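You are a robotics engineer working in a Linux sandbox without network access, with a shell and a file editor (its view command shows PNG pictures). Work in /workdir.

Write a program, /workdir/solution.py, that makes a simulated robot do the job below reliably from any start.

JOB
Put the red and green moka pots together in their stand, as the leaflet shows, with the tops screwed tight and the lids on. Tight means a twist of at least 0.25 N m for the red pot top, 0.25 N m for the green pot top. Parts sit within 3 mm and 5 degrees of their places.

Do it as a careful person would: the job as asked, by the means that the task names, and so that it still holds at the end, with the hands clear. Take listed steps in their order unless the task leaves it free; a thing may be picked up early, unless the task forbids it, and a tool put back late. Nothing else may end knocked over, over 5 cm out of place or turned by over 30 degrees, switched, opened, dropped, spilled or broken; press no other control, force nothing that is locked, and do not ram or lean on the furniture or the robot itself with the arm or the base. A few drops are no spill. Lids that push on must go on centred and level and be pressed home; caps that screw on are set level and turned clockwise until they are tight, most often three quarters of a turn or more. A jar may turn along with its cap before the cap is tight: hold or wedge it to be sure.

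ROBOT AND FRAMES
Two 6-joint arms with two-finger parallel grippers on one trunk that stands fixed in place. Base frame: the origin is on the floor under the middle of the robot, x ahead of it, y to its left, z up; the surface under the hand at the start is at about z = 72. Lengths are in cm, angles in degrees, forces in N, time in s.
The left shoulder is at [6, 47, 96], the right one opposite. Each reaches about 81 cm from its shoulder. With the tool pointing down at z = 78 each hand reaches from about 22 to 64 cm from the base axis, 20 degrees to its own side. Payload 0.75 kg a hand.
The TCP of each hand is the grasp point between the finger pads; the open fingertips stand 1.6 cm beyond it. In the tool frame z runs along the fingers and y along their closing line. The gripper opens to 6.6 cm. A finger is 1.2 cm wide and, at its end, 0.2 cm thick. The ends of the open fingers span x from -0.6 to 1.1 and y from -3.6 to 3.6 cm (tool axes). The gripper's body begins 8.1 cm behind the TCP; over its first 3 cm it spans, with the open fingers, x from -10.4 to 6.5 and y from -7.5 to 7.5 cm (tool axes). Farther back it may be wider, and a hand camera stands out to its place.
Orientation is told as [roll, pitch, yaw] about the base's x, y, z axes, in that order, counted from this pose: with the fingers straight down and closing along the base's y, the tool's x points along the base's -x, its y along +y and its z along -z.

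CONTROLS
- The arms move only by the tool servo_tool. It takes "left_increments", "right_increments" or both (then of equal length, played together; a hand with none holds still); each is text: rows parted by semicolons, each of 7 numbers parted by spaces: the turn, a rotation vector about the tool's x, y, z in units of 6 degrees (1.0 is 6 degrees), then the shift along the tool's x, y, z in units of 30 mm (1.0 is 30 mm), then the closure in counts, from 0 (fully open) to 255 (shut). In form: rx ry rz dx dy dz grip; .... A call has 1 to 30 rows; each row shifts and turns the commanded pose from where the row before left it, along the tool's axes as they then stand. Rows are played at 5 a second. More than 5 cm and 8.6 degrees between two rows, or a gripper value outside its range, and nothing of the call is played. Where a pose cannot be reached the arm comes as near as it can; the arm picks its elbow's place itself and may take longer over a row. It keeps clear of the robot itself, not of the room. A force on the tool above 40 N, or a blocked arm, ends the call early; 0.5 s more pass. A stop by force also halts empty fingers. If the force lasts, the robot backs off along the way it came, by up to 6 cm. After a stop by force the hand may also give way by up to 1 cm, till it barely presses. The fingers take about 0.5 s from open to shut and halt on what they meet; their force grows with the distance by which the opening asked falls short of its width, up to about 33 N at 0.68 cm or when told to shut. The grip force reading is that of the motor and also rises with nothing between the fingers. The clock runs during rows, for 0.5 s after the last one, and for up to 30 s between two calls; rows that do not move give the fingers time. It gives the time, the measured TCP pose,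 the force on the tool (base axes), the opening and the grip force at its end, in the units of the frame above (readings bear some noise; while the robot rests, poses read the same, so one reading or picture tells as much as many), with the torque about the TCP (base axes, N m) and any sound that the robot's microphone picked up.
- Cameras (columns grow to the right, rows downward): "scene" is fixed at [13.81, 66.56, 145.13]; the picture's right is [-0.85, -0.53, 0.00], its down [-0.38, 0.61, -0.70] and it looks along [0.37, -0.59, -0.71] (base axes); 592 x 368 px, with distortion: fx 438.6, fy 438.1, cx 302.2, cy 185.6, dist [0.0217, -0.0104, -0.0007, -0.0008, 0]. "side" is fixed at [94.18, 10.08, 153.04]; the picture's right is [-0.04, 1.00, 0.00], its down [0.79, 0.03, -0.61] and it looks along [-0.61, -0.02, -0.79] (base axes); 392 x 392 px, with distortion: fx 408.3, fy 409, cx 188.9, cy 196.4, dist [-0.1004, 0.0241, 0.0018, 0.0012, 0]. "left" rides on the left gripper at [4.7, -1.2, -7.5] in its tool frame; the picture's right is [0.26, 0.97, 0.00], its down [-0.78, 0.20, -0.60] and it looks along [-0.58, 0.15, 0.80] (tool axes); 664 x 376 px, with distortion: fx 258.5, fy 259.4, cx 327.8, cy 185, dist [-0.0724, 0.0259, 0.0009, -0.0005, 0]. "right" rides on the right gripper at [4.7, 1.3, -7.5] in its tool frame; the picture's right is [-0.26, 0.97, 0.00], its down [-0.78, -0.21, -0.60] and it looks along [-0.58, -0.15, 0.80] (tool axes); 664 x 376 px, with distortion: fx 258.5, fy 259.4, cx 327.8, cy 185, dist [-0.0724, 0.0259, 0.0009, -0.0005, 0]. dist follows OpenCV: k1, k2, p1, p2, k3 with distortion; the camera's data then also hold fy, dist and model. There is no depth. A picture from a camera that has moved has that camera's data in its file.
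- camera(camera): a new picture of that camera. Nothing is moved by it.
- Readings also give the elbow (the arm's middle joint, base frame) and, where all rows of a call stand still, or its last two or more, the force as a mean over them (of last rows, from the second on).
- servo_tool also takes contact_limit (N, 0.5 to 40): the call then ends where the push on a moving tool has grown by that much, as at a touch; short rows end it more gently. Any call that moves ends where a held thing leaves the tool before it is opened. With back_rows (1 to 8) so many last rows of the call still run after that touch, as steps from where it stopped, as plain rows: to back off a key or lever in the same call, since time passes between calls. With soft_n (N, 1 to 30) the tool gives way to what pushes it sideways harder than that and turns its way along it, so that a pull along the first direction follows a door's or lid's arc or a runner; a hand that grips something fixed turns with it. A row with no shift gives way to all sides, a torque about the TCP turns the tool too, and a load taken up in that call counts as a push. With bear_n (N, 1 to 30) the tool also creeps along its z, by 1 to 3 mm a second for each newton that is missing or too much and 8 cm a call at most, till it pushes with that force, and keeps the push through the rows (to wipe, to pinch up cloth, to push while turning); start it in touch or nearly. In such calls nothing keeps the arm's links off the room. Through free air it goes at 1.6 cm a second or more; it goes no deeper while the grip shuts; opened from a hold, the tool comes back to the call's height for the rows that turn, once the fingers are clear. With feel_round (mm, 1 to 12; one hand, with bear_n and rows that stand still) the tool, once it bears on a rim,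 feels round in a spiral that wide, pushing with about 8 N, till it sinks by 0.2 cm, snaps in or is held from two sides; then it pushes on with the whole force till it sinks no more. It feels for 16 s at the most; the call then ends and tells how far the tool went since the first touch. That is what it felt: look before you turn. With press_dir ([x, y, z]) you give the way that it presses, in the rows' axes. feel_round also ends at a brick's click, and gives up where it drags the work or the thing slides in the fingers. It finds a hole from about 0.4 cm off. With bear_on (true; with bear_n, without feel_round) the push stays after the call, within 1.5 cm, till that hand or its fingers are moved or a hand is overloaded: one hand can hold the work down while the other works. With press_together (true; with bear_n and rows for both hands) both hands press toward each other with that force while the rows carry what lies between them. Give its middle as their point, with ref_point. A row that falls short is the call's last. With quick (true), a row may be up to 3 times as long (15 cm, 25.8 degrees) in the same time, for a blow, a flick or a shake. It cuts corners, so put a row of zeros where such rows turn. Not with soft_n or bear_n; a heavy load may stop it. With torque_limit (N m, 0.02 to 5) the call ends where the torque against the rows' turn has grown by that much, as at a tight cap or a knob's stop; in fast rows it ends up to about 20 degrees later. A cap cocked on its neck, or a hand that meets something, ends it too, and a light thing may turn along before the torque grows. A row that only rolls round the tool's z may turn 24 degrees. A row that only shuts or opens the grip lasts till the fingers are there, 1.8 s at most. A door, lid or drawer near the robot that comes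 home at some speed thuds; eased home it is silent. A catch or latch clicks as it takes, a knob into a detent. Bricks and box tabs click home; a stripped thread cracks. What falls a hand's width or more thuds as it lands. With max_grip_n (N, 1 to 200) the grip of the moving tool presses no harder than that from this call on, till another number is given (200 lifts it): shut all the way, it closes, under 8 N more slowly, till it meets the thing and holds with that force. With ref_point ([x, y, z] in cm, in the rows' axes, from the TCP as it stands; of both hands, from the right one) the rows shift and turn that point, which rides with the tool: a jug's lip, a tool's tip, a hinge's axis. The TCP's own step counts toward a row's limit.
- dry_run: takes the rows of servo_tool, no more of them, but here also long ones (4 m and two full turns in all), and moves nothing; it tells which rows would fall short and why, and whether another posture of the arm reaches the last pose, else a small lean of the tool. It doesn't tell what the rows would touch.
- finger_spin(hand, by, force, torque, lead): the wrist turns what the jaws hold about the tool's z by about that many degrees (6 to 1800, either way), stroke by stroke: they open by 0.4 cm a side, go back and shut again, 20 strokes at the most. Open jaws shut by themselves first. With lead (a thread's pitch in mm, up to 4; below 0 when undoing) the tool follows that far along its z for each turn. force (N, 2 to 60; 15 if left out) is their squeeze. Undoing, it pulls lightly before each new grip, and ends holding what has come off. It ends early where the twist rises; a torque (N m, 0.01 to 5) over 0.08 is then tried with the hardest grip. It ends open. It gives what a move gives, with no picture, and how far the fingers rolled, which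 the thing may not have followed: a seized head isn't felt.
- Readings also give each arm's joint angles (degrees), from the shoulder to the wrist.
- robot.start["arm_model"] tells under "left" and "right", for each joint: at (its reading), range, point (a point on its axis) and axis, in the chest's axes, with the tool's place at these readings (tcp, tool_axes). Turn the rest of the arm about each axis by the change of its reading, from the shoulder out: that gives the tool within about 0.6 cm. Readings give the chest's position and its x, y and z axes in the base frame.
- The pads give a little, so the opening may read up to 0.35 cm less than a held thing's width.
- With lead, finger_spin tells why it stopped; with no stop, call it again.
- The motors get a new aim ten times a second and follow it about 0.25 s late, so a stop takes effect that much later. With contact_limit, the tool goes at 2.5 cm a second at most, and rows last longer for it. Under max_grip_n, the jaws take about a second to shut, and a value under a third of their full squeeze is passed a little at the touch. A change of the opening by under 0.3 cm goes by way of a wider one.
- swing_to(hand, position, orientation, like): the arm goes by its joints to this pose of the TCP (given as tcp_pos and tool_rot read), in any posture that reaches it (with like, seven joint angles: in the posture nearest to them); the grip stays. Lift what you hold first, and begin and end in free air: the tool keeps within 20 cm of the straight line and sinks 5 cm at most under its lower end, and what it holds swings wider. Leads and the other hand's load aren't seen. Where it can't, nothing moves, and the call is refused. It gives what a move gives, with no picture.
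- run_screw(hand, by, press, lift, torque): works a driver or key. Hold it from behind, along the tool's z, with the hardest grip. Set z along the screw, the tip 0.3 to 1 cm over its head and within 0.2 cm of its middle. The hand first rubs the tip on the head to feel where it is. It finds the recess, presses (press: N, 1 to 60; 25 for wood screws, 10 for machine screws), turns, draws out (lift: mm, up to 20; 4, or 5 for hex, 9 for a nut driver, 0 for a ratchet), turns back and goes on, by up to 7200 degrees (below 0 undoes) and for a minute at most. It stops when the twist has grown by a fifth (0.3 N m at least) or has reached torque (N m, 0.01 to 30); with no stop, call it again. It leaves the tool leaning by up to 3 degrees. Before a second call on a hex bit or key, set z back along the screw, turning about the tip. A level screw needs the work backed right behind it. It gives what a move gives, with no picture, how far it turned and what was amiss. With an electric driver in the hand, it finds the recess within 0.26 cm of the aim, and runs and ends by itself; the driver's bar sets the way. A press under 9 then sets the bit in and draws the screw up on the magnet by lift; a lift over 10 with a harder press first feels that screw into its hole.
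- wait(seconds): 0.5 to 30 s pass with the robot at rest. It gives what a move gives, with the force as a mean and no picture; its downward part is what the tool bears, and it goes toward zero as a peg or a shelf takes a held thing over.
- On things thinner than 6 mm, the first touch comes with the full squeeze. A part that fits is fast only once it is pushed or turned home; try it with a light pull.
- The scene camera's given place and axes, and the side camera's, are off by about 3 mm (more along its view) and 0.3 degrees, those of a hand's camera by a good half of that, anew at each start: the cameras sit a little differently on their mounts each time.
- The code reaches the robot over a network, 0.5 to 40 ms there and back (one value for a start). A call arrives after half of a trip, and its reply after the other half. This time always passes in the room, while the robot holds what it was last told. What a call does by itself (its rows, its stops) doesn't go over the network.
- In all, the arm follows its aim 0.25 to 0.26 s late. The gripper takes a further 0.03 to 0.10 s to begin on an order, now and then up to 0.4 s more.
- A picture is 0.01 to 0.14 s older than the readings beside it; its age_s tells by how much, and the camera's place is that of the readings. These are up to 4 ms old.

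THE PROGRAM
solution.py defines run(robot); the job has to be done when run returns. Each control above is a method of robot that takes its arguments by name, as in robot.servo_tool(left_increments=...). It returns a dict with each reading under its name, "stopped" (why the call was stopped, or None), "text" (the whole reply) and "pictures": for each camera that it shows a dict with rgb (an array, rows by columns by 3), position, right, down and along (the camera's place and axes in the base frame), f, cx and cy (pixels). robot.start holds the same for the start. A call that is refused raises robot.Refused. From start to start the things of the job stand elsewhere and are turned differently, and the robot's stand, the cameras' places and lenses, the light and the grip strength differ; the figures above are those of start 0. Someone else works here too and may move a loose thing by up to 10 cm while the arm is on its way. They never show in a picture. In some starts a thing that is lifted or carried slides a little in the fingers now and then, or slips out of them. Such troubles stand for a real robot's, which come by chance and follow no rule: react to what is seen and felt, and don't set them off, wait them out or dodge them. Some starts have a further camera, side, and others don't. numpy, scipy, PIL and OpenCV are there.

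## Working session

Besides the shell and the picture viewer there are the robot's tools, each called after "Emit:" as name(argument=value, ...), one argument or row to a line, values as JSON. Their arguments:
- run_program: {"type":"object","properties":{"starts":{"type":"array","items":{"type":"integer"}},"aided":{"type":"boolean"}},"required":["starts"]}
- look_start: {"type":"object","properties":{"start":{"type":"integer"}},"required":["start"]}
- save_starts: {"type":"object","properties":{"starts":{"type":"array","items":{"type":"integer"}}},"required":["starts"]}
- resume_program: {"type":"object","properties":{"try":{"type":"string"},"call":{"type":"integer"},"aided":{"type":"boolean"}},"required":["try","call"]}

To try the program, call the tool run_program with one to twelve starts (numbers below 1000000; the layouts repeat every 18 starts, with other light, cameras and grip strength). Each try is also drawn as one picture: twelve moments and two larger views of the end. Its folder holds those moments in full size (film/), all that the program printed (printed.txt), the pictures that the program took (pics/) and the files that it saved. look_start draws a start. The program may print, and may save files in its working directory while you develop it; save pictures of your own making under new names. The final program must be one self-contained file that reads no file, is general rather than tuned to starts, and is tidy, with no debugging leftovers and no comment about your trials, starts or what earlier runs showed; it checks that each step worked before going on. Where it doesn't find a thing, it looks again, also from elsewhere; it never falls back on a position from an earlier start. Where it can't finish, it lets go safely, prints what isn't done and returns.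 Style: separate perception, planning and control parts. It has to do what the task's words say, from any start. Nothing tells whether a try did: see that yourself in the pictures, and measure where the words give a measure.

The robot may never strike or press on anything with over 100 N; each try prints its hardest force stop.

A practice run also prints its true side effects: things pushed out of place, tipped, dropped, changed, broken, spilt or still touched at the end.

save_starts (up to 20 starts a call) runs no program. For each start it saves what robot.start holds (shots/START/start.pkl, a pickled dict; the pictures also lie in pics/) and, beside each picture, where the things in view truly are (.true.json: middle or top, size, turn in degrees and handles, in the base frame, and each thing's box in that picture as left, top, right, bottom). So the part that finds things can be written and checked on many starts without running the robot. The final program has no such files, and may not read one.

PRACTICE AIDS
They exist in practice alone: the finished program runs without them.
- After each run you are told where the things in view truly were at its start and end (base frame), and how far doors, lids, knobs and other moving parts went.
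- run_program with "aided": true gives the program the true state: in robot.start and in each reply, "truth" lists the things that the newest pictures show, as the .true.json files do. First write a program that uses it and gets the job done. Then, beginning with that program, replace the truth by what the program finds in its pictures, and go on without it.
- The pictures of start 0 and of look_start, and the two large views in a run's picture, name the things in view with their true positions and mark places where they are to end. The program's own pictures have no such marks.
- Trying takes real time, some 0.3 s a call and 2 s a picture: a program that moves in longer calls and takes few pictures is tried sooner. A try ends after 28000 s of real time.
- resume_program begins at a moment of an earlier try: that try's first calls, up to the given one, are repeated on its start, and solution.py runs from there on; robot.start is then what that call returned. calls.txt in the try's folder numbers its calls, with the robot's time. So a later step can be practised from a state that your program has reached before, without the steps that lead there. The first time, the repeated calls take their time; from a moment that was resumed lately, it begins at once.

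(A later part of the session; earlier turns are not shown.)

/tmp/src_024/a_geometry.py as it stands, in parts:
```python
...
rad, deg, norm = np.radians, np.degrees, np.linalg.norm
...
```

```bash
cd /workdir; for s in 54 55 56 57 58 59 60 61; do echo == $s; cut -c1-130 runs/027_start$s/exp.txt | sed 's/ None//; s/stopped in row/STOP/'; done
```

```text
== 54
mode 0 inward
grip tip 2.16 F r 1 t -1 z 2 Mz -0.01 dq6 -0.29 w 5.04 ht 0.3 tilt 1 boiler -138.0 stand [41.1, 8.7] tot 0
rolled False tip 1.83 F r 10 t 1 z 17 Mz 0.07 dq6 0.53 w 5.06 ht 0.3 tilt 0 boiler -142.0 stand [41.0, 8.7] tot 285
grip tip 2.41 F r -10 t -1 z 1 Mz 0.01 dq6 -0.24 w 5.11 ht 0.5 tilt 0 boiler -142.0 stand [41.0, 8.7] tot 285
rolled True tip 1.89 F r -8 t 0 z -0 Mz -0.07 dq6 0.00 w 5.05 ht 0.3 tilt 0 boiler -144.0 stand [41.0, 8.8] tot 554
grip tip 2.14 F r -8 t 0 z 2 Mz 0.0 dq6 0.07 w 5.07 ht 0.6 tilt 0 boiler -144.0 stand [41.0, 8.8] tot 554
rolled True tip 2.13 F r -7 t 0 z -2 Mz -0.01 dq6 0.00 w 5.09 ht 0.5 tilt 0 boiler -143.0 stand [41.0, 8.8] tot 556
p23 tip 2.01 F r 1 t 0 z 28 Mz -0.02 dq6 0.47 w 5.09 ht 0.2 
lat +0 tip 2.02 F r 0 t 0 z 29 Mz 0.03 dq6 0.47 w 5.09 ht 0.2 
  r0 tip 2.01 F r -1 t -0 z 28 Mz 0.2 dq6 1.78 w 5.09 ht 0.2 tilt 0 boiler -144.0 stand [41.0, 8.8] tot 561
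  r1 tip 2.01 F r -14 t -0 z 24 Mz 0.23 dq6 1.55 w 5.09 ht 0.4 tilt 0 boiler -148.0 stand [41.0, 8.8] tot 564
  r2 tip 2.01 F r 6 t 0 z 30 Mz 0.19 dq6 1.76 w 5.09 ht 0.3 tilt 0 boiler -154.0 stand [41.0, 8.8] tot 564
  r3 tip 2.01 F r 1 t 1 z 28 Mz 0.21 dq6 1.97 w 5.09 ht 0.3 tilt 0 boiler -160.0 stand [41.0, 8.8] tot 565
  r4 tip 2.01 F r -14 t 0 z 24 Mz 0.22 dq6 1.87 w 5.09 ht 0.3 tilt 0 boiler -166.0 stand [41.0, 8.8] tot 566
  r5 tip 2.01 F r -10 t -1 z 25 Mz 0.25 dq6 1.99 w 5.09 ht 0.2 tilt 0 boiler -172.0 stand [41.0, 8.8] tot 567
  r6 tip 2.00 F r 8 t 1 z 30 Mz 0.25 dq6 1.90 w 5.09 ht 0.2 tilt 0 boiler -178.0 stand [41.0, 8.8] tot 568
lat +6 tip 2.01 F r 20 t 1 z 34 Mz 0.07 dq6 1.30 w 5.09 ht 0.2 
  r0 tip 2.02 F r 4 t -0 z 28 Mz 0.3 dq6 2.04 w 5.09 ht 0.3 tilt 0 boiler 176.0 stand [41.0, 8.8] tot 569
  r1 tip 2.02 F r 5 t -0 z 30 Mz 0.27 dq6 1.89 w 5.09 ht 0.4 tilt 0 boiler 170.0 stand [41.0, 8.8] tot 570
  r2 STOP 4 (left hand): the force on the tool passed its limit at 40 N (the readings are from after the stop); the comm
end tip 7.83 F r -2 t -0 z -6 Mz -0.03 dq6 0.40 w 6.59 ht 0.3 tilt 0 boiler 165.0 stand [41.0, 8.8] tot 570
== 55
mode 1 tangential
grip tip 2.38 F r 14 t 2 z 10 Mz 0.05 dq6 -0.53 w 5.09 ht 0.0 tilt 0 boiler -172.0 stand [40.6, 8.1] tot 0
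rolled False tip 1.95 F r -7 t 1 z 16 Mz 0.08 dq6 0.28 w 5.08 ht 0.4 tilt 0 boiler -175.0 stand [40.6, 8.1] tot 281
grip tip 2.21 F r 14 t 1 z 8 Mz 0.0 dq6 -0.10 w 5.06 ht 0.1 tilt 0 boiler -175.0 stand [40.6, 8.1] tot 281
rolled True tip 1.97 F r 6 t 1 z 2 Mz -0.06 dq6 0.00 w 5.03 ht 0.3 tilt 0 boiler -177.0 stand [40.6, 8.1] tot 552
grip tip 2.36 F r -10 t 0 z 3 Mz 0.0 dq6 0.02 w 5.04 ht 0.6 tilt 1 boiler -177.0 stand [40.6, 8.1] tot 552
rolled True tip 2.22 F r 5 t -0 z 1 Mz -0.06 dq6 0.00 w 4.98 ht 0.3 tilt 0 boiler -176.0 stand [40.6, 8.1] tot 555
p23 tip 2.18 F r 1 t -1 z 30 Mz 0.01 dq6 0.17 w 4.98 ht 0.2 
lat +0 tip 2.18 F r 1 t -1 z 30 Mz 0.01 dq6 0.17 w 4.98 ht 0.2 
  r0 tip 2.18 F r 12 t -0 z 34 Mz 0.18 dq6 1.26 w 4.98 ht 0.2 tilt 0 boiler -178.0 stand [40.6, 8.1] tot 558
  r1 tip 2.15 F r 11 t -1 z 34 Mz 0.26 dq6 1.54 w 4.98 ht 0.2 tilt 0 boiler -180.0 stand [40.6, 8.1] tot 563
  r2 tip 2.18 F r -5 t -0 z 30 Mz 0.25 dq6 1.51 w 4.98 ht 0.2 tilt 0 boiler 175.0 stand [40.6, 8.1] tot 565
  r3 tip 2.17 F r 8 t 1 z 32 Mz 0.26 dq6 1.65 w 4.98 ht 0.2 tilt 0 boiler 171.0 stand [40.6, 8.1] tot 568
  r4 tip 2.17 F r 7 t -0 z 33 Mz 0.42 dq6 2.31 w 4.98 ht 0.2 tilt 0 boiler 168.0 stand [40.6, 8.1] tot 571
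  r5 tip 2.16 F r 8 t -1 z 33 Mz 0.39 dq6 2.24 w 4.98 ht 0.2 tilt 0 boiler 162.0 stand [40.6, 8.2] tot 572
  r6 tip 2.16 F r -1 t 0 z 30 Mz 0.38 dq6 2.00 w 4.98 ht 0.2 tilt 0 boiler 156.0 stand [40.6, 8.2] tot 573
lat +6 tip 2.16 F r 0 t -5 z 31 Mz 0.15 dq6 1.04 w 4.98 ht 0.2 
  r0 tip 2.15 F r -7 t -6 z 30 Mz 0.35 dq6 1.84 w 4.98 ht 0.3 tilt 0 boiler 149.0 stand [40.6, 8.2] tot 574
  r1 tip 2.15 F r -10 t -6 z 28 Mz 0.48 dq6 2.35 w 4.98 ht 0.4 tilt 0 boiler 144.0 stand [40.6, 8.2] tot 575
  r2 tip 2.15 F r 1 t -6 z 31 Mz 0.45 dq6 2.14 w 4.98 ht 0.4 tilt 0 boiler 137.0 stand [40.6, 8.2] tot 575
  r3 tip 2.14 F r -13 t -4 z 27 Mz 0.34 dq6 1.73 w 4.98 ht 0.4 tilt 0 boiler 130.0 stand [40.6, 8.2] tot 576
lat +6 tip 2.13 F r 5 t -12 z 33 Mz 0.26 dq6 0.94 w 4.98 ht 0.4 
  r0 STOP 3 (left hand): the force on the tool passed its limit at 40 N (the readings are from after the stop); the comm
end tip 7.74 F r -4 t 0 z -6 Mz 0.0 dq6 0.36 w 6.59 ht 0.3 tilt 0 boiler 125.0 stand [40.7, 8.2] tot 576
== 56
mode 2 outward
grip tip 2.43 F r 4 t -1 z 7 Mz -0.05 dq6 0.04 w 5.11 ht 1.1 tilt 0 boiler -26.0 stand [39.9, -3.7] tot 0
rolled False tip 1.99 F r -13 t -0 z 14 Mz 0.06 dq6 0.62 w 5.04 ht 0.8 tilt 0 boiler -29.0 stand [39.9, -3.7] tot 283
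grip tip 2.29 F r -17 t -0 z 0 Mz 0.02 dq6 -0.17 w 5.1 ht 0.0 tilt 1 boiler -29.0 stand [39.9, -3.7] tot 284
rolled True tip 1.99 F r 9 t -1 z 4 Mz -0.13 dq6 0.00 w 5.06 ht 0.3 tilt 0 boiler -34.0 stand [40.0, -3.8] tot 552
grip tip 2.40 F r -14 t 1 z 1 Mz 0.04 dq6 0.20 w 5.05 ht 0.3 tilt 0 boiler -34.0 stand [40.0, -3.8] tot 552
rolled True tip 2.24 F r 10 t -1 z 3 Mz -0.17 dq6 0.00 w 5.03 ht 0.6 tilt 0 boiler -34.0 stand [40.0, -3.8] tot 556
p23 tip 2.23 F r -18 t -1 z 29 Mz -0.07 dq6 1.03 w 5.03 ht 0.7 
lat +0 tip 2.23 F r -17 t -1 z 29 Mz -0.06 dq6 1.07 w 5.03 ht 0.7 
  r0 STOP 3 (left hand): the force on the tool passed its limit at 40 N (the readings are from after the stop); the comm
end tip 7.45 F r 2 t -1 z -6 Mz 0.02 dq6 0.26 w 6.6 ht 0.8 tilt 0 boiler -36.0 stand [40.0, -3.8] tot 558
== 57
mode 0 inward
grip tip 2.15 F r -9 t 0 z 1 Mz -0.04 dq6 -0.00 w 5.0 ht 0.0 tilt 0 boiler -47.0 stand [40.2, 12.5] tot 0
rolled False tip 1.78 F r 6 t 1 z 15 Mz 0.02 dq6 0.75 w 5.0 ht 0.3 tilt 0 boiler -50.0 stand [40.2, 12.5] tot 327
grip tip 2.41 F r 6 t 0 z 8 Mz -0.04 dq6 0.31 w 5.11 ht 0.1 tilt 0 boiler -50.0 stand [40.2, 12.5] tot 327
rolled False tip 1.86 F r -0 t -1 z 11 Mz 0.15 dq6 1.25 w 5.02 ht 0.3 tilt 0 boiler -52.0 stand [40.2, 12.5] tot 543
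grip tip 2.21 F r -11 t -1 z 1 Mz -0.03 dq6 0.23 w 5.09 ht 0.2 tilt 0 boiler -52.0 stand [40.2, 12.5] tot 543
rolled True tip 2.13 F r -5 t 1 z -2 Mz -0.02 dq6 0.00 w 5.08 ht 0.2 tilt 0 boiler -47.0 stand [40.2, 12.5] tot 554
p23 tip 2.04 F r 6 t -1 z 30 Mz -0.08 dq6 0.11 w 5.08 ht 0.3 
lat +0 tip 2.04 F r 5 t -1 z 30 Mz -0.03 dq6 0.11 w 5.08 ht 0.3 
  r0 tip 2.04 F r -3 t -1 z 28 Mz 0.1 dq6 0.99 w 5.08 ht 0.2 tilt 0 boiler -48.0 stand [40.2, 12.5] tot 559
  r1 tip 2.03 F r -5 t -2 z 26 Mz 0.18 dq6 1.21 w 5.08 ht 0.3 tilt 0 boiler -50.0 stand [40.2, 12.5] tot 563
  r2 tip 2.04 F r -12 t -2 z 24 Mz 0.18 dq6 1.26 w 5.08 ht 0.5 tilt 0 boiler -54.0 stand [40.2, 12.6] tot 566
  r3 tip 2.01 F r 9 t 0 z 35 Mz 0.36 dq6 1.80 w 5.08 ht 0.3 tilt 0 boiler -56.0 stand [40.2, 12.5] tot 571
  r4 tip 2.01 F r 9 t 1 z 33 Mz 0.26 dq6 1.52 w 5.07 ht 0.4 tilt 0 boiler -59.0 stand [40.2, 12.5] tot 573
  r5 tip 2.00 F r -0 t 0 z 29 Mz 0.32 dq6 2.11 w 5.07 ht 0.2 tilt 0 boiler -64.0 stand [40.2, 12.5] tot 574
  r6 tip 2.01 F r -8 t 0 z 27 Mz 0.3 dq6 1.62 w 5.07 ht 0.2 tilt 0 boiler -71.0 stand [40.2, 12.5] tot 575
lat +6 tip 2.00 F r 7 t -0 z 32 Mz 0.14 dq6 0.93 w 5.07 ht 0.3 
  r0 tip 2.02 F r 1 t -0 z 28 Mz 0.15 dq6 1.11 w 5.01 ht 0.5 tilt 0 boiler -73.0 stand [40.2, 12.6] tot 575
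  r1 tip 2.01 F r 10 t 2 z 32 Mz 0.31 dq6 1.76 w 5.0 ht 0.5 tilt 0 boiler -75.0 stand [40.2, 12.6] tot 575
  r2 tip 2.01 F r 17 t 1 z 33 Mz 0.35 dq6 2.00 w 5.0 ht 0.4 tilt 0 boiler -80.0 stand [40.2, 12.6] tot 576
  r3 STOP 2 (left hand): the force on the tool passed its limit at 40 N (the readings are from after the stop); the comm
end tip 7.51 F r 2 t 0 z -4 Mz -0.01 dq6 0.64 w 6.55 ht 0.1 tilt 0 boiler -81.0 stand [40.2, 12.6] tot 576
== 58
mode 1 tangential
grip tip 2.37 F r 4 t -0 z 7 Mz 0.02 dq6 0.21 w 5.08 ht 0.3 tilt 1 boiler -160.0 stand [40.5, 12.0] tot 0
rolled False tip 2.01 F r 8 t -1 z 18 Mz 0.12 dq6 0.34 w 5.06 ht 0.4 tilt 1 boiler -163.0 stand [40.5, 12.0] tot 221
grip tip 2.40 F r -4 t 1 z 3 Mz 0.05 dq6 -0.09 w 5.13 ht 0.3 tilt 0 boiler -164.0 stand [40.5, 12.2] tot 220
rolled False tip 1.89 F r -8 t 0 z 12 Mz 0.18 dq6 1.01 w 5.07 ht 0.4 tilt 0 boiler -167.0 stand [40.4, 12.2] tot 544
grip tip 2.43 F r -10 t 2 z 2 Mz 0.01 dq6 0.07 w 5.04 ht 0.1 tilt 1 boiler -168.0 stand [40.4, 12.2] tot 544
rolled True tip 2.21 F r -3 t 1 z -1 Mz -0.08 dq6 0.00 w 4.99 ht 0.2 tilt 0 boiler -164.0 stand [40.4, 12.2] tot 554
p23 tip 2.16 F r 4 t -0 z 35 Mz 0.12 dq6 -0.06 w 4.99 ht 0.1 
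lat +0 tip 2.16 F r 4 t -1 z 36 Mz 0.12 dq6 -0.06 w 4.99 ht 0.1 
  r0 tip 2.16 F r -3 t -0 z 34 Mz 0.19 dq6 0.80 w 4.99 ht 0.1 tilt 0 boiler -165.0 stand [40.4, 12.2] tot 559
  r1 tip 2.14 F r 2 t -1 z 36 Mz 0.27 dq6 1.47 w 4.99 ht 0.1 tilt 0 boiler -167.0 stand [40.4, 12.2] tot 563
  r2 tip 2.13 F r -9 t -1 z 33 Mz 0.37 dq6 1.35 w 4.99 ht 0.2 tilt 0 boiler -170.0 stand [40.4, 12.2] tot 568
  r3 tip 2.12 F r 8 t -1 z 39 Mz 0.5 dq6 1.96 w 4.99 ht 0.2 tilt 0 boiler -173.0 stand [40.4, 12.3] tot 571
  r4 tip 2.19 F r 0 t 0 z 0 Mz 0.04 dq6 2.18 w 4.99 ht 0.1 tilt 0 boiler -179.0 stand [40.4, 12.3] tot 572
  r5 tip 2.19 F r 10 t 0 z 4 Mz 0.12 dq6 2.35 w 4.99 ht 0.1 tilt 0 boiler 174.0 stand [40.4, 12.3] tot 572
  r6 tip 2.19 F r 3 t -1 z -1 Mz 0.11 dq6 2.50 w 4.99 ht 0.2 tilt 0 boiler 167.0 stand [40.4, 12.3] tot 571
lat +6 tip 2.19 F r 4 t -4 z 1 Mz 0.05 dq6 1.89 w 4.99 ht 0.3 
  r0 tip 2.20 F r -3 t -3 z -0 Mz 0.11 dq6 2.00 w 4.99 ht 0.3 tilt 0 boiler 160.0 stand [40.6, 12.5] tot 572
  r1 tip 2.19 F r -2 t -5 z 0 Mz 0.05 dq6 1.69 w 4.99 ht 0.3 tilt 0 boiler 153.0 stand [40.6, 12.5] tot 572
  r2 tip 2.20 F r 3 t -3 z 0 Mz 0.07 dq6 2.06 w 4.99 ht 0.3 tilt 0 boiler 146.0 stand [40.6, 12.5] tot 572
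  r3 tip 2.22 F r -7 t -4 z -2 Mz 0.11 dq6 1.86 w 4.99 ht 0.3 tilt 1 boiler 139.0 stand [40.6, 12.6] tot 572
lat +6 tip 2.24 F r 3 t -7 z 2 Mz 0.11 dq6 1.76 w 4.99 ht 0.7 
  r0 tip 2.24 F r 8 t -7 z 4 Mz 0.2 dq6 2.27 w 4.99 ht 0.8 tilt 1 boiler 132.0 stand [40.9, 12.8] tot 571
  r1 tip 2.23 F r -1 t -7 z 1 Mz 0.09 dq6 1.77 w 4.99 ht 1.0 tilt 1 boiler 125.0 stand [40.9, 12.8] tot 572
  r2 tip 2.26 F r 1 t -6 z 3 Mz 0.15 dq6 1.99 w 4.99 ht 1.0 tilt 2 boiler 118.0 stand [41.0, 12.8] tot 571
  r3 tip 2.29 F r 4 t -5 z 4 Mz 0.18 dq6 1.99 w 4.99 ht 1.0 tilt 3 boiler 111.0 stand [41.0, 12.8] tot 571
lat +4 tip 2.31 F r 5 t -10 z 8 Mz 0.26 dq6 1.97 w 4.99 ht 1.3 
  r0 tip 2.33 F r -3 t -8 z 7 Mz 0.21 dq6 2.17 w 4.99 ht 1.3 tilt 4 boiler 105.0 stand [41.0, 12.9] tot 572
  r1 tip 2.40 F r 2 t -8 z 7 Mz 0.2 dq6 2.15 w 4.99 ht 1.6 tilt 7 boiler 98.0 stand [41.0, 12.9] tot 572
  r2 tip 2.45 F r -6 t -6 z 6 Mz 0.17 dq6 2.16 w 4.99 ht 1.7 tilt 9 boiler 91.0 stand [41.0, 12.9] tot 572
end tip 14.98 F r 11 t -1 z -1 Mz 0.01 dq6 2.20 w 6.59 ht 13.9 tilt 107 boiler 44.0 stand [41.1, 12.9] tot 844
== 59
mode 2 outward
grip tip 2.32 F r -9 t 0 z 3 Mz 0.0 dq6 -0.49 w 5.05 ht 0.1 tilt 1 boiler -76.0 stand [43.8, 10.2] tot 0
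rolled False tip 1.85 F r -6 t 0 z 15 Mz 0.07 dq6 0.13 w 5.04 ht 0.1 tilt 0 boiler -78.0 stand [43.8, 10.2] tot 305
grip tip 2.38 F r 2 t 0 z 7 Mz -0.01 dq6 -0.56 w 5.09 ht 0.1 tilt 1 boiler -78.0 stand [43.8, 10.2] tot 305
rolled False tip 1.91 F r -14 t -0 z 11 Mz 0.28 dq6 1.06 w 5.04 ht 0.5 tilt 0 boiler -157.0 stand [43.8, 10.2] tot 555
grip tip 2.21 F r -10 t 1 z 4 Mz -0.03 dq6 -0.31 w 5.06 ht 0.1 tilt 0 boiler -157.0 stand [43.8, 10.2] tot 555
rolled True tip 2.17 F r -7 t -1 z -0 Mz -0.06 dq6 0.00 w 5.06 ht 0.2 tilt 0 boiler -158.0 stand [43.8, 10.2] tot 555
p23 tip 2.08 F r -12 t 0 z 24 Mz -0.02 dq6 0.43 w 5.06 ht 0.2 
lat +0 tip 2.08 F r -10 t -1 z 26 Mz 0.01 dq6 0.41 w 5.06 ht 0.1 
  r0 tip 2.06 F r 13 t 0 z 34 Mz 0.15 dq6 1.60 w 5.06 ht 0.1 tilt 0 boiler -159.0 stand [43.7, 10.2] tot 560
  r1 tip 2.06 F r 12 t -1 z 35 Mz 0.24 dq6 1.48 w 5.06 ht 0.0 tilt 0 boiler -160.0 stand [43.7, 10.2] tot 566
  r2 tip 2.06 F r 11 t -0 z 34 Mz 0.31 dq6 2.15 w 5.06 ht 0.1 tilt 0 boiler -165.0 stand [43.8, 10.2] tot 567
  r3 tip 2.06 F r 16 t -1 z 36 Mz 0.29 dq6 1.72 w 5.06 ht 0.1 tilt 0 boiler -171.0 stand [43.8, 10.2] tot 569
  r4 tip 2.06 F r -13 t -2 z 26 Mz 0.33 dq6 1.72 w 5.06 ht 0.1 tilt 0 boiler -177.0 stand [43.8, 10.2] tot 569
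  r5 tip 2.07 F r -13 t -0 z 26 Mz 0.29 dq6 1.90 w 5.06 ht 0.1 tilt 0 boiler 177.0 stand [43.8, 10.2] tot 570
  r6 tip 2.06 F r 10 t -1 z 33 Mz 0.3 dq6 1.72 w 5.06 ht 0.0 tilt 0 boiler 171.0 stand [43.8, 10.2] tot 571
lat +6 tip 2.07 F r -16 t 1 z 25 Mz 0.16 dq6 1.12 w 5.06 ht 0.1 
  r0 tip 2.07 F r -8 t -1 z 28 Mz 0.19 dq6 1.74 w 5.06 ht 0.3 tilt 0 boiler 164.0 stand [43.8, 10.2] tot 571
  r1 tip 2.07 F r -5 t 0 z 25 Mz 0.22 dq6 1.51 w 5.06 ht 0.5 tilt 0 boiler 157.0 stand [43.8, 10.2] tot 572
  r2 tip 2.08 F r -6 t -0 z 25 Mz 0.25 dq6 1.80 w 5.06 ht 0.5 tilt 0 boiler 151.0 stand [43.8, 10.2] tot 572
  r3 tip 2.07 F r -8 t 1 z 25 Mz 0.31 dq6 2.20 w 5.06 ht 0.6 tilt 0 boiler 145.0 stand [43.8, 10.2] tot 573
lat +6 tip 2.07 F r 4 t 1 z 29 Mz 0.14 dq6 1.35 w 5.06 ht 0.8 
  r0 tip 2.08 F r -5 t -1 z 24 Mz 0.3 dq6 2.13 w 5.06 ht 1.2 tilt 0 boiler 143.0 stand [43.8, 10.2] tot 573
  r1 tip 2.11 F r -14 t -1 z 23 Mz 0.28 dq6 1.60 w 5.08 ht 1.3 tilt 0 boiler 139.0 stand [43.8, 10.2] tot 574
  r2 tip 2.08 F r -0 t -2 z 24 Mz 0.32 dq6 2.27 w 5.02 ht 1.3 tilt 0 boiler 136.0 stand [43.8, 10.2] tot 574
  r3 tip 2.09 F r -11 t -2 z 24 Mz 0.33 dq6 1.98 w 5.0 ht 1.3 tilt 1 boiler 131.0 stand [43.8, 10.2] tot 575
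lat +4 tip 2.10 F r -10 t -2 z 23 Mz 0.17 dq6 1.32 w 4.99 ht 1.3 
  r0 tip 2.10 F r -18 t -3 z 21 Mz 0.37 dq6 1.91 w 4.99 ht 1.5 tilt 0 boiler 125.0 stand [43.8, 10.1] tot 576
  r1 tip 2.10 F r -17 t -3 z 21 Mz 0.49 dq6 2.37 w 5.03 ht 1.4 tilt 0 boiler 119.0 stand [43.9, 10.1] tot 576
  r2 tip 2.12 F r 4 t -2 z 27 Mz 0.45 dq6 2.51 w 5.02 ht 1.3 tilt 0 boiler 114.0 stand [43.9, 10.1] tot 577
end tip 8.01 F r 6 t -1 z -3 Mz 0.01 dq6 0.71 w 6.58 ht 1.8 tilt 0 boiler 115.0 stand [43.9, 10.1] tot 576
== 60
mode 0 inward
grip tip 2.40 F r 9 t 1 z 9 Mz -0.02 dq6 0.10 w 5.04 ht 0.3 tilt 0 boiler -164.0 stand [39.8, 8.3] tot 0
rolled False tip 1.93 F r -8 t 0 z 10 Mz 0.08 dq6 0.50 w 5.0 ht 0.5 tilt 0 boiler -167.0 stand [39.8, 8.3] tot 291
grip tip 2.25 F r -10 t -0 z 4 Mz -0.01 dq6 0.02 w 5.06 ht 0.4 tilt 0 boiler -167.0 stand [39.8, 8.3] tot 292
rolled True tip 1.95 F r -1 t 0 z 0 Mz -0.05 dq6 0.00 w 5.07 ht 0.3 tilt 0 boiler -167.0 stand [39.8, 8.3] tot 557
grip tip 2.40 F r -7 t 1 z 4 Mz 0.0 dq6 0.23 w 5.1 ht 0.4 tilt 0 boiler -167.0 stand [39.8, 8.3] tot 557
rolled True tip 2.21 F r 2 t 0 z -0 Mz -0.04 dq6 0.00 w 5.04 ht 0.4 tilt 0 boiler -168.0 stand [39.8, 8.3] tot 557
p23 tip 2.19 F r 10 t 1 z 30 Mz 0.02 dq6 0.51 w 5.04 ht 0.3 
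lat +0 tip 2.19 F r 10 t -1 z 29 Mz 0.0 dq6 0.61 w 5.04 ht 0.3 
  r0 tip 2.20 F r 4 t -0 z 27 Mz 0.2 dq6 1.48 w 5.04 ht 0.3 tilt 0 boiler -171.0 stand [39.8, 8.3] tot 560
  r1 tip 2.22 F r -11 t 1 z 24 Mz 0.23 dq6 1.64 w 5.04 ht 0.4 tilt 0 boiler -175.0 stand [39.8, 8.3] tot 563
  r2 tip 2.21 F r -2 t 0 z 25 Mz 0.26 dq6 1.64 w 5.04 ht 0.3 tilt 0 boiler -179.0 stand [39.8, 8.3] tot 565
  r3 tip 2.21 F r 7 t -0 z 27 Mz 0.27 dq6 1.80 w 5.04 ht 0.2 tilt 0 boiler 175.0 stand [39.8, 8.3] tot 566
  r4 tip 2.21 F r 5 t 1 z 28 Mz 0.27 dq6 1.81 w 5.04 ht 0.2 tilt 0 boiler 169.0 stand [39.8, 8.3] tot 567
  r5 tip 2.21 F r 4 t 1 z 25 Mz 0.25 dq6 1.70 w 5.04 ht 0.2 tilt 0 boiler 163.0 stand [39.8, 8.3] tot 568
  r6 tip 2.20 F r 3 t 0 z 28 Mz 0.33 dq6 1.90 w 5.04 ht 0.2 tilt 0 boiler 157.0 stand [39.8, 8.3] tot 569
lat +6 tip 2.21 F r 1 t -0 z 25 Mz 0.1 dq6 1.25 w 5.04 ht 0.3 
  r0 tip 2.17 F r 21 t 1 z 33 Mz 0.37 dq6 2.02 w 5.04 ht 0.4 tilt 0 boiler 151.0 stand [39.8, 8.4] tot 570
  r1 tip 2.16 F r 8 t -1 z 31 Mz 0.31 dq6 2.11 w 5.04 ht 0.6 tilt 0 boiler 145.0 stand [39.8, 8.4] tot 571
  r2 tip 2.19 F r 8 t -0 z 29 Mz 0.38 dq6 2.18 w 5.04 ht 0.6 tilt 0 boiler 139.0 stand [39.8, 8.4] tot 572
  r3 tip 2.19 F r 4 t -1 z 29 Mz 0.43 dq6 2.32 w 5.04 ht 0.6 tilt 0 boiler 133.0 stand [39.8, 8.4] tot 573
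lat +6 STOP 3 (left hand): the force on the tool passed its limit at 40 N (the readings are from after the stop); the co
end tip 7.70 F r -2 t -0 z -5 Mz 0.07 dq6 -0.31 w 6.58 ht 0.3 tilt 0 boiler 133.0 stand [39.8, 8.4] tot 573
== 61
mode 1 tangential
grip tip 2.30 F r -17 t 0 z -0 Mz -0.03 dq6 0.12 w 5.04 ht 0.6 tilt 0 boiler -170.0 stand [42.6, 8.6] tot 0
rolled False tip 1.88 F r 9 t -0 z 17 Mz 0.04 dq6 0.26 w 4.99 ht 0.4 tilt 0 boiler -173.0 stand [42.6, 8.6] tot 317
grip tip 2.33 F r -13 t -1 z -0 Mz 0.0 dq6 -0.42 w 5.1 ht 0.2 tilt 0 boiler -173.0 stand [42.6, 8.6] tot 317
rolled True tip 1.94 F r -7 t -0 z 1 Mz -0.08 dq6 0.00 w 5.05 ht 0.2 tilt 0 boiler -173.0 stand [42.6, 8.6] tot 546
grip tip 2.42 F r -12 t -0 z 3 Mz 0.0 dq6 -0.14 w 5.11 ht 0.2 tilt 0 boiler -173.0 stand [42.6, 8.6] tot 546
rolled True tip 2.22 F r -7 t 1 z -1 Mz -0.03 dq6 0.00 w 5.09 ht 0.3 tilt 0 boiler -169.0 stand [42.6, 8.6] tot 551
p23 tip 2.06 F r 14 t 0 z 30 Mz 0.0 dq6 0.17 w 5.03 ht 0.2 
lat +0 tip 2.05 F r 12 t 0 z 29 Mz 0.02 dq6 0.17 w 5.03 ht 0.2 
  r0 tip 2.05 F r -10 t 1 z 22 Mz 0.15 dq6 0.57 w 5.03 ht 0.2 tilt 0 boiler -170.0 stand [42.6, 8.6] tot 556
  r1 tip 2.05 F r -14 t -1 z 22 Mz 0.19 dq6 0.91 w 5.03 ht 0.4 tilt 0 boiler -174.0 stand [42.6, 8.6] tot 559
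  r2 tip 2.04 F r 8 t -1 z 28 Mz 0.23 dq6 1.32 w 5.03 ht 0.4 tilt 0 boiler -175.0 stand [42.6, 8.6] tot 565
  r3 tip 2.03 F r -15 t -1 z 20 Mz 0.25 dq6 1.10 w 5.03 ht 0.4 tilt 0 boiler 179.0 stand [42.6, 8.6] tot 566
  r4 tip 2.03 F r -3 t 1 z 24 Mz 0.26 dq6 1.20 w 5.03 ht 0.3 tilt 0 boiler 173.0 stand [42.6, 8.6] tot 567
  r5 tip 2.04 F r -10 t 2 z 23 Mz 0.18 dq6 1.29 w 5.03 ht 0.5 tilt 0 boiler 166.0 stand [42.6, 8.6] tot 567
  r6 tip 2.04 F r 1 t 0 z 25 Mz 0.26 dq6 1.37 w 5.03 ht 0.2 tilt 0 boiler 161.0 stand [42.6, 8.6] tot 568
lat +6 tip 2.05 F r -13 t -6 z 21 Mz 0.21 dq6 0.61 w 5.03 ht 0.4 
  r0 tip 2.05 F r 13 t -6 z 30 Mz 0.34 dq6 1.89 w 5.03 ht 0.3 tilt 0 boiler 156.0 stand [42.6, 8.7] tot 570
  r1 tip 2.06 F r -1 t -6 z 24 Mz 0.32 dq6 1.40 w 5.03 ht 0.3 tilt 0 boiler 150.0 stand [42.6, 8.7] tot 571
  r2 tip 2.06 F r 12 t -5 z 29 Mz 0.38 dq6 1.89 w 5.03 ht 0.3 tilt 0 boiler 144.0 stand [42.6, 8.7] tot 572
  r3 tip 2.06 F r 13 t -5 z 27 Mz 0.38 dq6 1.69 w 5.03 ht 0.2 tilt 0 boiler 138.0 stand [42.6, 8.7] tot 573
lat +6 tip 2.03 F r 13 t -12 z 26 Mz 0.25 dq6 0.89 w 5.03 ht 0.3 
  r0 tip 2.05 F r 5 t -11 z 22 Mz 0.28 dq6 1.18 w 5.03 ht 0.9 tilt 0 boiler 137.0 stand [42.6, 8.7] tot 574
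  r1 tip 2.08 F r 15 t -10 z 23 Mz 0.23 dq6 1.29 w 4.99 ht 1.1 tilt 0 boiler 136.0 stand [42.7, 8.8] tot 574
  r2 tip 2.10 F r 9 t -10 z 20 Mz 0.45 dq6 2.01 w 4.99 ht 1.2 tilt 0 boiler 133.0 stand [42.7, 8.8] tot 574
  r3 tip 2.07 F r 12 t -11 z 20 Mz 0.42 dq6 1.80 w 4.99 ht 1.2 tilt 0 boiler 127.0 stand [42.7, 8.9] tot 574
lat +4 tip 2.06 F r 7 t -14 z 19 Mz 0.29 dq6 1.40 w 4.99 ht 1.2 
  r0 tip 2.08 F r 8 t -13 z 20 Mz 0.63 dq6 2.60 w 5.02 ht 1.2 tilt 0 boiler 122.0 stand [42.7, 8.9] tot 575
  r1 tip 2.09 F r 16 t -14 z 22 Mz 0.72 dq6 2.90 w 5.02 ht 1.4 tilt 1 boiler 120.0 stand [42.7, 9.0] tot 576
end tip 7.44 F r -0 t -0 z -6 Mz 0.01 dq6 0.28 w 6.61 ht 1.7 tilt 0 boiler 120.0 stand [42.7, 9.0] tot 576
```

```bash
cd /workdir
grep -n "rows 4 " runs/027_start58/trace.txt | tail -22 | head -8 | cut -c1-420; echo; grep -h -i "crack\|click\|thud\|sound" runs/02[4-7]_*/trace.txt | sed 's/.*\] w //' | cut -c1-200 | sed 's/^[0-9. ]*//' | sort | uniq -c | sort -rn | head; echo; grep -n -B22 -A3 SETBACK runs/027_start62/log.txt | cut -c1-210;  grep -n -B5 -A8 SETBACK runs/027_start54/log.txt | cut -c1-210
```

```text
218:256 servo_tool right rows 4 {} p [40.78, 5.37, 86.38] rot [1.9, -21.4, 53.9] F [9.1, 12.4, -2.6] M [-0.19, 0.04, -0.03] w 2.59 0.0 []
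278:320 servo_tool left rows 4 {} p [40.34, 5.38, 90.12] rot [3.2, -15.8, -52.2] F [0.0, 0.3, -5.7] M [-0.08, -0.14, -0.01] w 6.62 0.1 []
349:399 servo_tool left rows 4 {} p [40.44, 5.63, 87.99] rot [0.6, -3.8, -1.7] F [1.7, -2.5, 4.3] M [0.16, 0.11, 0.01] w 6.53 0.1 []
371:423 servo_tool left rows 4 {} p [40.27, 5.74, 82.49] rot [1.0, -3.5, -7.8] F [2.8, -3.3, 35.4] M [0.28, 0.35, 0.12] w 4.99 21.0 []
373:425 servo_tool left rows 4 {} p [40.25, 5.76, 82.48] rot [1.3, -3.3, -13.8] F [-2.1, 2.1, 33.9] M [0.08, -0.11, 0.19] w 4.99 21.5 []
374:427 servo_tool left rows 4 {} p [40.22, 5.77, 82.47] rot [1.8, -3.0, -20.2] F [0.9, -2.2, 36.0] M [0.12, 0.31, 0.27] w 4.99 21.4 []
375:429 servo_tool left rows 4 {} p [40.21, 5.79, 82.46] rot [2.1, -2.7, -27.3] F [-6.1, 6.4, 32.6] M [0.1, -0.15, 0.37] w 4.99 21.9 []
376:431 servo_tool left rows 4 {} p [40.19, 5.75, 82.45] rot [2.3, -2.4, -33.7] F [4.6, -6.8, 38.9] M [0.59, 0.33, 0.5] w 4.99 21.1 []


78-  sink left 0.55 12 [-0.08  0.13] p [44.7   5.41 81.41] F [5.7, -7.0, 9.4] M [0.14, 0.24, -0.03] w 4.49 10.4
79-  grip (5.95,) p [45.    5.72 81.59] F [-9.7, 9.2, 0.6] M [-0.18, -0.09, 0.06] w 5.98 0.1 
80-  rise 5 [ 0.07 -0.04  1.15] 
81-  [40 #281] put_in_place/let_go small gasket [44.61  5.47 79.83] d [-0.15  0.06  0.03] tilt [-0.5  0.4] sup 0.72 seen 1.00  | true [44.4  5.4 79.8] off [0.21 0.07 0.03] t0 y138.0
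82-== step at call 281 t 320 real 383
83-pick small plate right lean 21 yaw 39->54 cost 6.7 spot None
84-  [41 #284] step/pick small plate [57.41 -6.02 74.03] d [ 0.04 -0.    0.06] tilt [-0.3 -0.1] sup 0.84 seen 1.00  | true [57.2 -6.  73.9] off [ 0.21 -0.02  0.13] t0 y-90.0
85-  settle True 1 [ 0.08 -0.04 -1.99] [ 0.05  0.04 -0.18]
86-  sink left 0.05 7 [0.02 0.09] p [57.09 -6.35 76.22] F [-9.5, -8.2, 2.0] M [0.16, -0.12, 0.01] w 2.6 0.1
87-  grip (0.0, 12) p [57.13 -6.45 76.09] F [0.3, -1.3, 2.5] M [-0.16, 0.22, -0.01] w 1.09 12.1 
88-  [42 #295] measure_hold/measure_hold small plate [57.56 -6.02 74.02] d [ 0.15 -0.01 -0.  ] tilt [-0.3 -0.1] sup 0.88 seen 0.43  | true [57.3 -6.  73.9] off [ 0.26 -0.02  0.12] t0 y-90.0
89-    grasp [0.16 0.08 2.15] [-19.9  -0. ]
90-  rise 3 [-0.03  0.09  0.8 ] 
91-== step at call 298 t 346 real 402
92-  [43 #300] measure_hold/measure_hold small plate [48.    1.91 81.62] d [ 0.04 -0.02  0.02] tilt [0.4 1.2] sup 1.00 seen 0.45  | true [47.8  1.9 81.5] off [0.2  0.01 0.12] t1 y-75.0
93-    grasp [0.15 0.04 2.13] [-19.8   0.3]
94-  [43 #300] line_up/measure_base small gasket [44.57  5.43 79.93] d [-0.03 -0.04  0.08] tilt [-0.1 -0.1] sup 0.77 seen 0.83  | true [44.4  5.4 79.8] off [0.17 0.03 0.13] t0 y138.0
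95-  settle True 4 [-0.01 -0.04 -0.83] [-0.39  0.12  0.06]
96-  sink left 0.61 16 [-0.12 -0.18] p [44.36  5.08 82.51] F [-2.6, -4.1, 7.8] M [-0.2, 0.14, -0.02] w 1.09 12.7
97-  grip (2.6,) p [44.16  5.11 82.45] F [9.7, 13.8, 7.6] M [-0.04, 0.13, 0.02] w 2.58 0.0 
98-  rise 5 [-0.01  0.07  1.57] 
99-  [44 #330] put_in_place/let_go small plate [44.63  5.57 80.57] d [-0.05 -0.04  0.11] tilt [ 0.3 -0.1] sup 0.36 seen 1.00 NONE | true [44.4  5.6 80.4] off [ 0.23 -0.03  0.17] t0 y-74.0
100:!! SETBACK 1 the small plate didn't stay where it was put | lost small plate
2-drag [-3.5  0.   0. ]
3-  [22 #49] check_stand/measure_stand stand [44.49  9.34 73.13] d [-0.02  0.   -0.01] tilt [0.  0.1] sup 0.91 seen 0.53  | true [44.9  9.1 73.2] off [-0.41  0.24 -0.07] t0 y-90.0
4-  settle True 2 [-0.02  0.03 -1.59] [ 0.01  0.02 -0.  ]
5-  sink left 0.59 4 [0.   0.04] p [44.39 19.09 77.08] F [0.2, 1.0, 13.6] M [0.24, 0.29, -0.1] w 2.87 0.1
6-  rise 4 [ 0.07 -0.04  1.08] 
7:!! SETBACK 1 the fingers met something on their way to the stand | lost None
8-== step at call 60 t 113 real 205
9-drag [-3.5  0.   0. ]
10-  [23 #62] check_stand/measure_stand stand [45.23  8.9  73.18] d [ 0.74 -0.44  0.04] tilt [-0.  0.] sup 0.11 seen 0.52 NONE | true [48.4 13.1 73.2] off [-3.17 -4.2  -0.02] t0 y-91.0
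11:!! SETBACK 2 the stand isn't where it was | lost stand
12-== step at call 71 t 133 real 222
13-drag [-7.5 -4.5  0. ]
14-  [29 #73] check_stand/measure_stand stand [48.08 13.42 73.15] d [-0.    0.03  0.01] tilt [0. 0.] sup 0.91 seen 0.49  | true [48.4 13.1 73.2] off [-0.32  0.32 -0.05] t0 y-91.0
15-  settle True 4 [ 0.08 -0.09 -1.02] [-0.04 -0.34  0.08]
16-  sink left 0.04 5 [ 0.01 -0.12] p [51.75 19.51 76.52] F [-7.6, 4.5, 1.7] M [-0.13, -0.14, 0.06] w 2.59 0.0
17-  grip (0.0, 20) p [51.75 19.47 76.52] F [-3.3, 3.6, 3.1] M [-0.28, -0.12, 0.0] w 1.06 18.3 
18-  grip (2.6300000000000003,) p [44.38 14.88 76.84] F [-9.2, 7.5, 2.2] M [-0.13, -0.14, 0.02] w 2.69 0.0 
19-  rise 4 [-0.05  0.05  1.01] 
```

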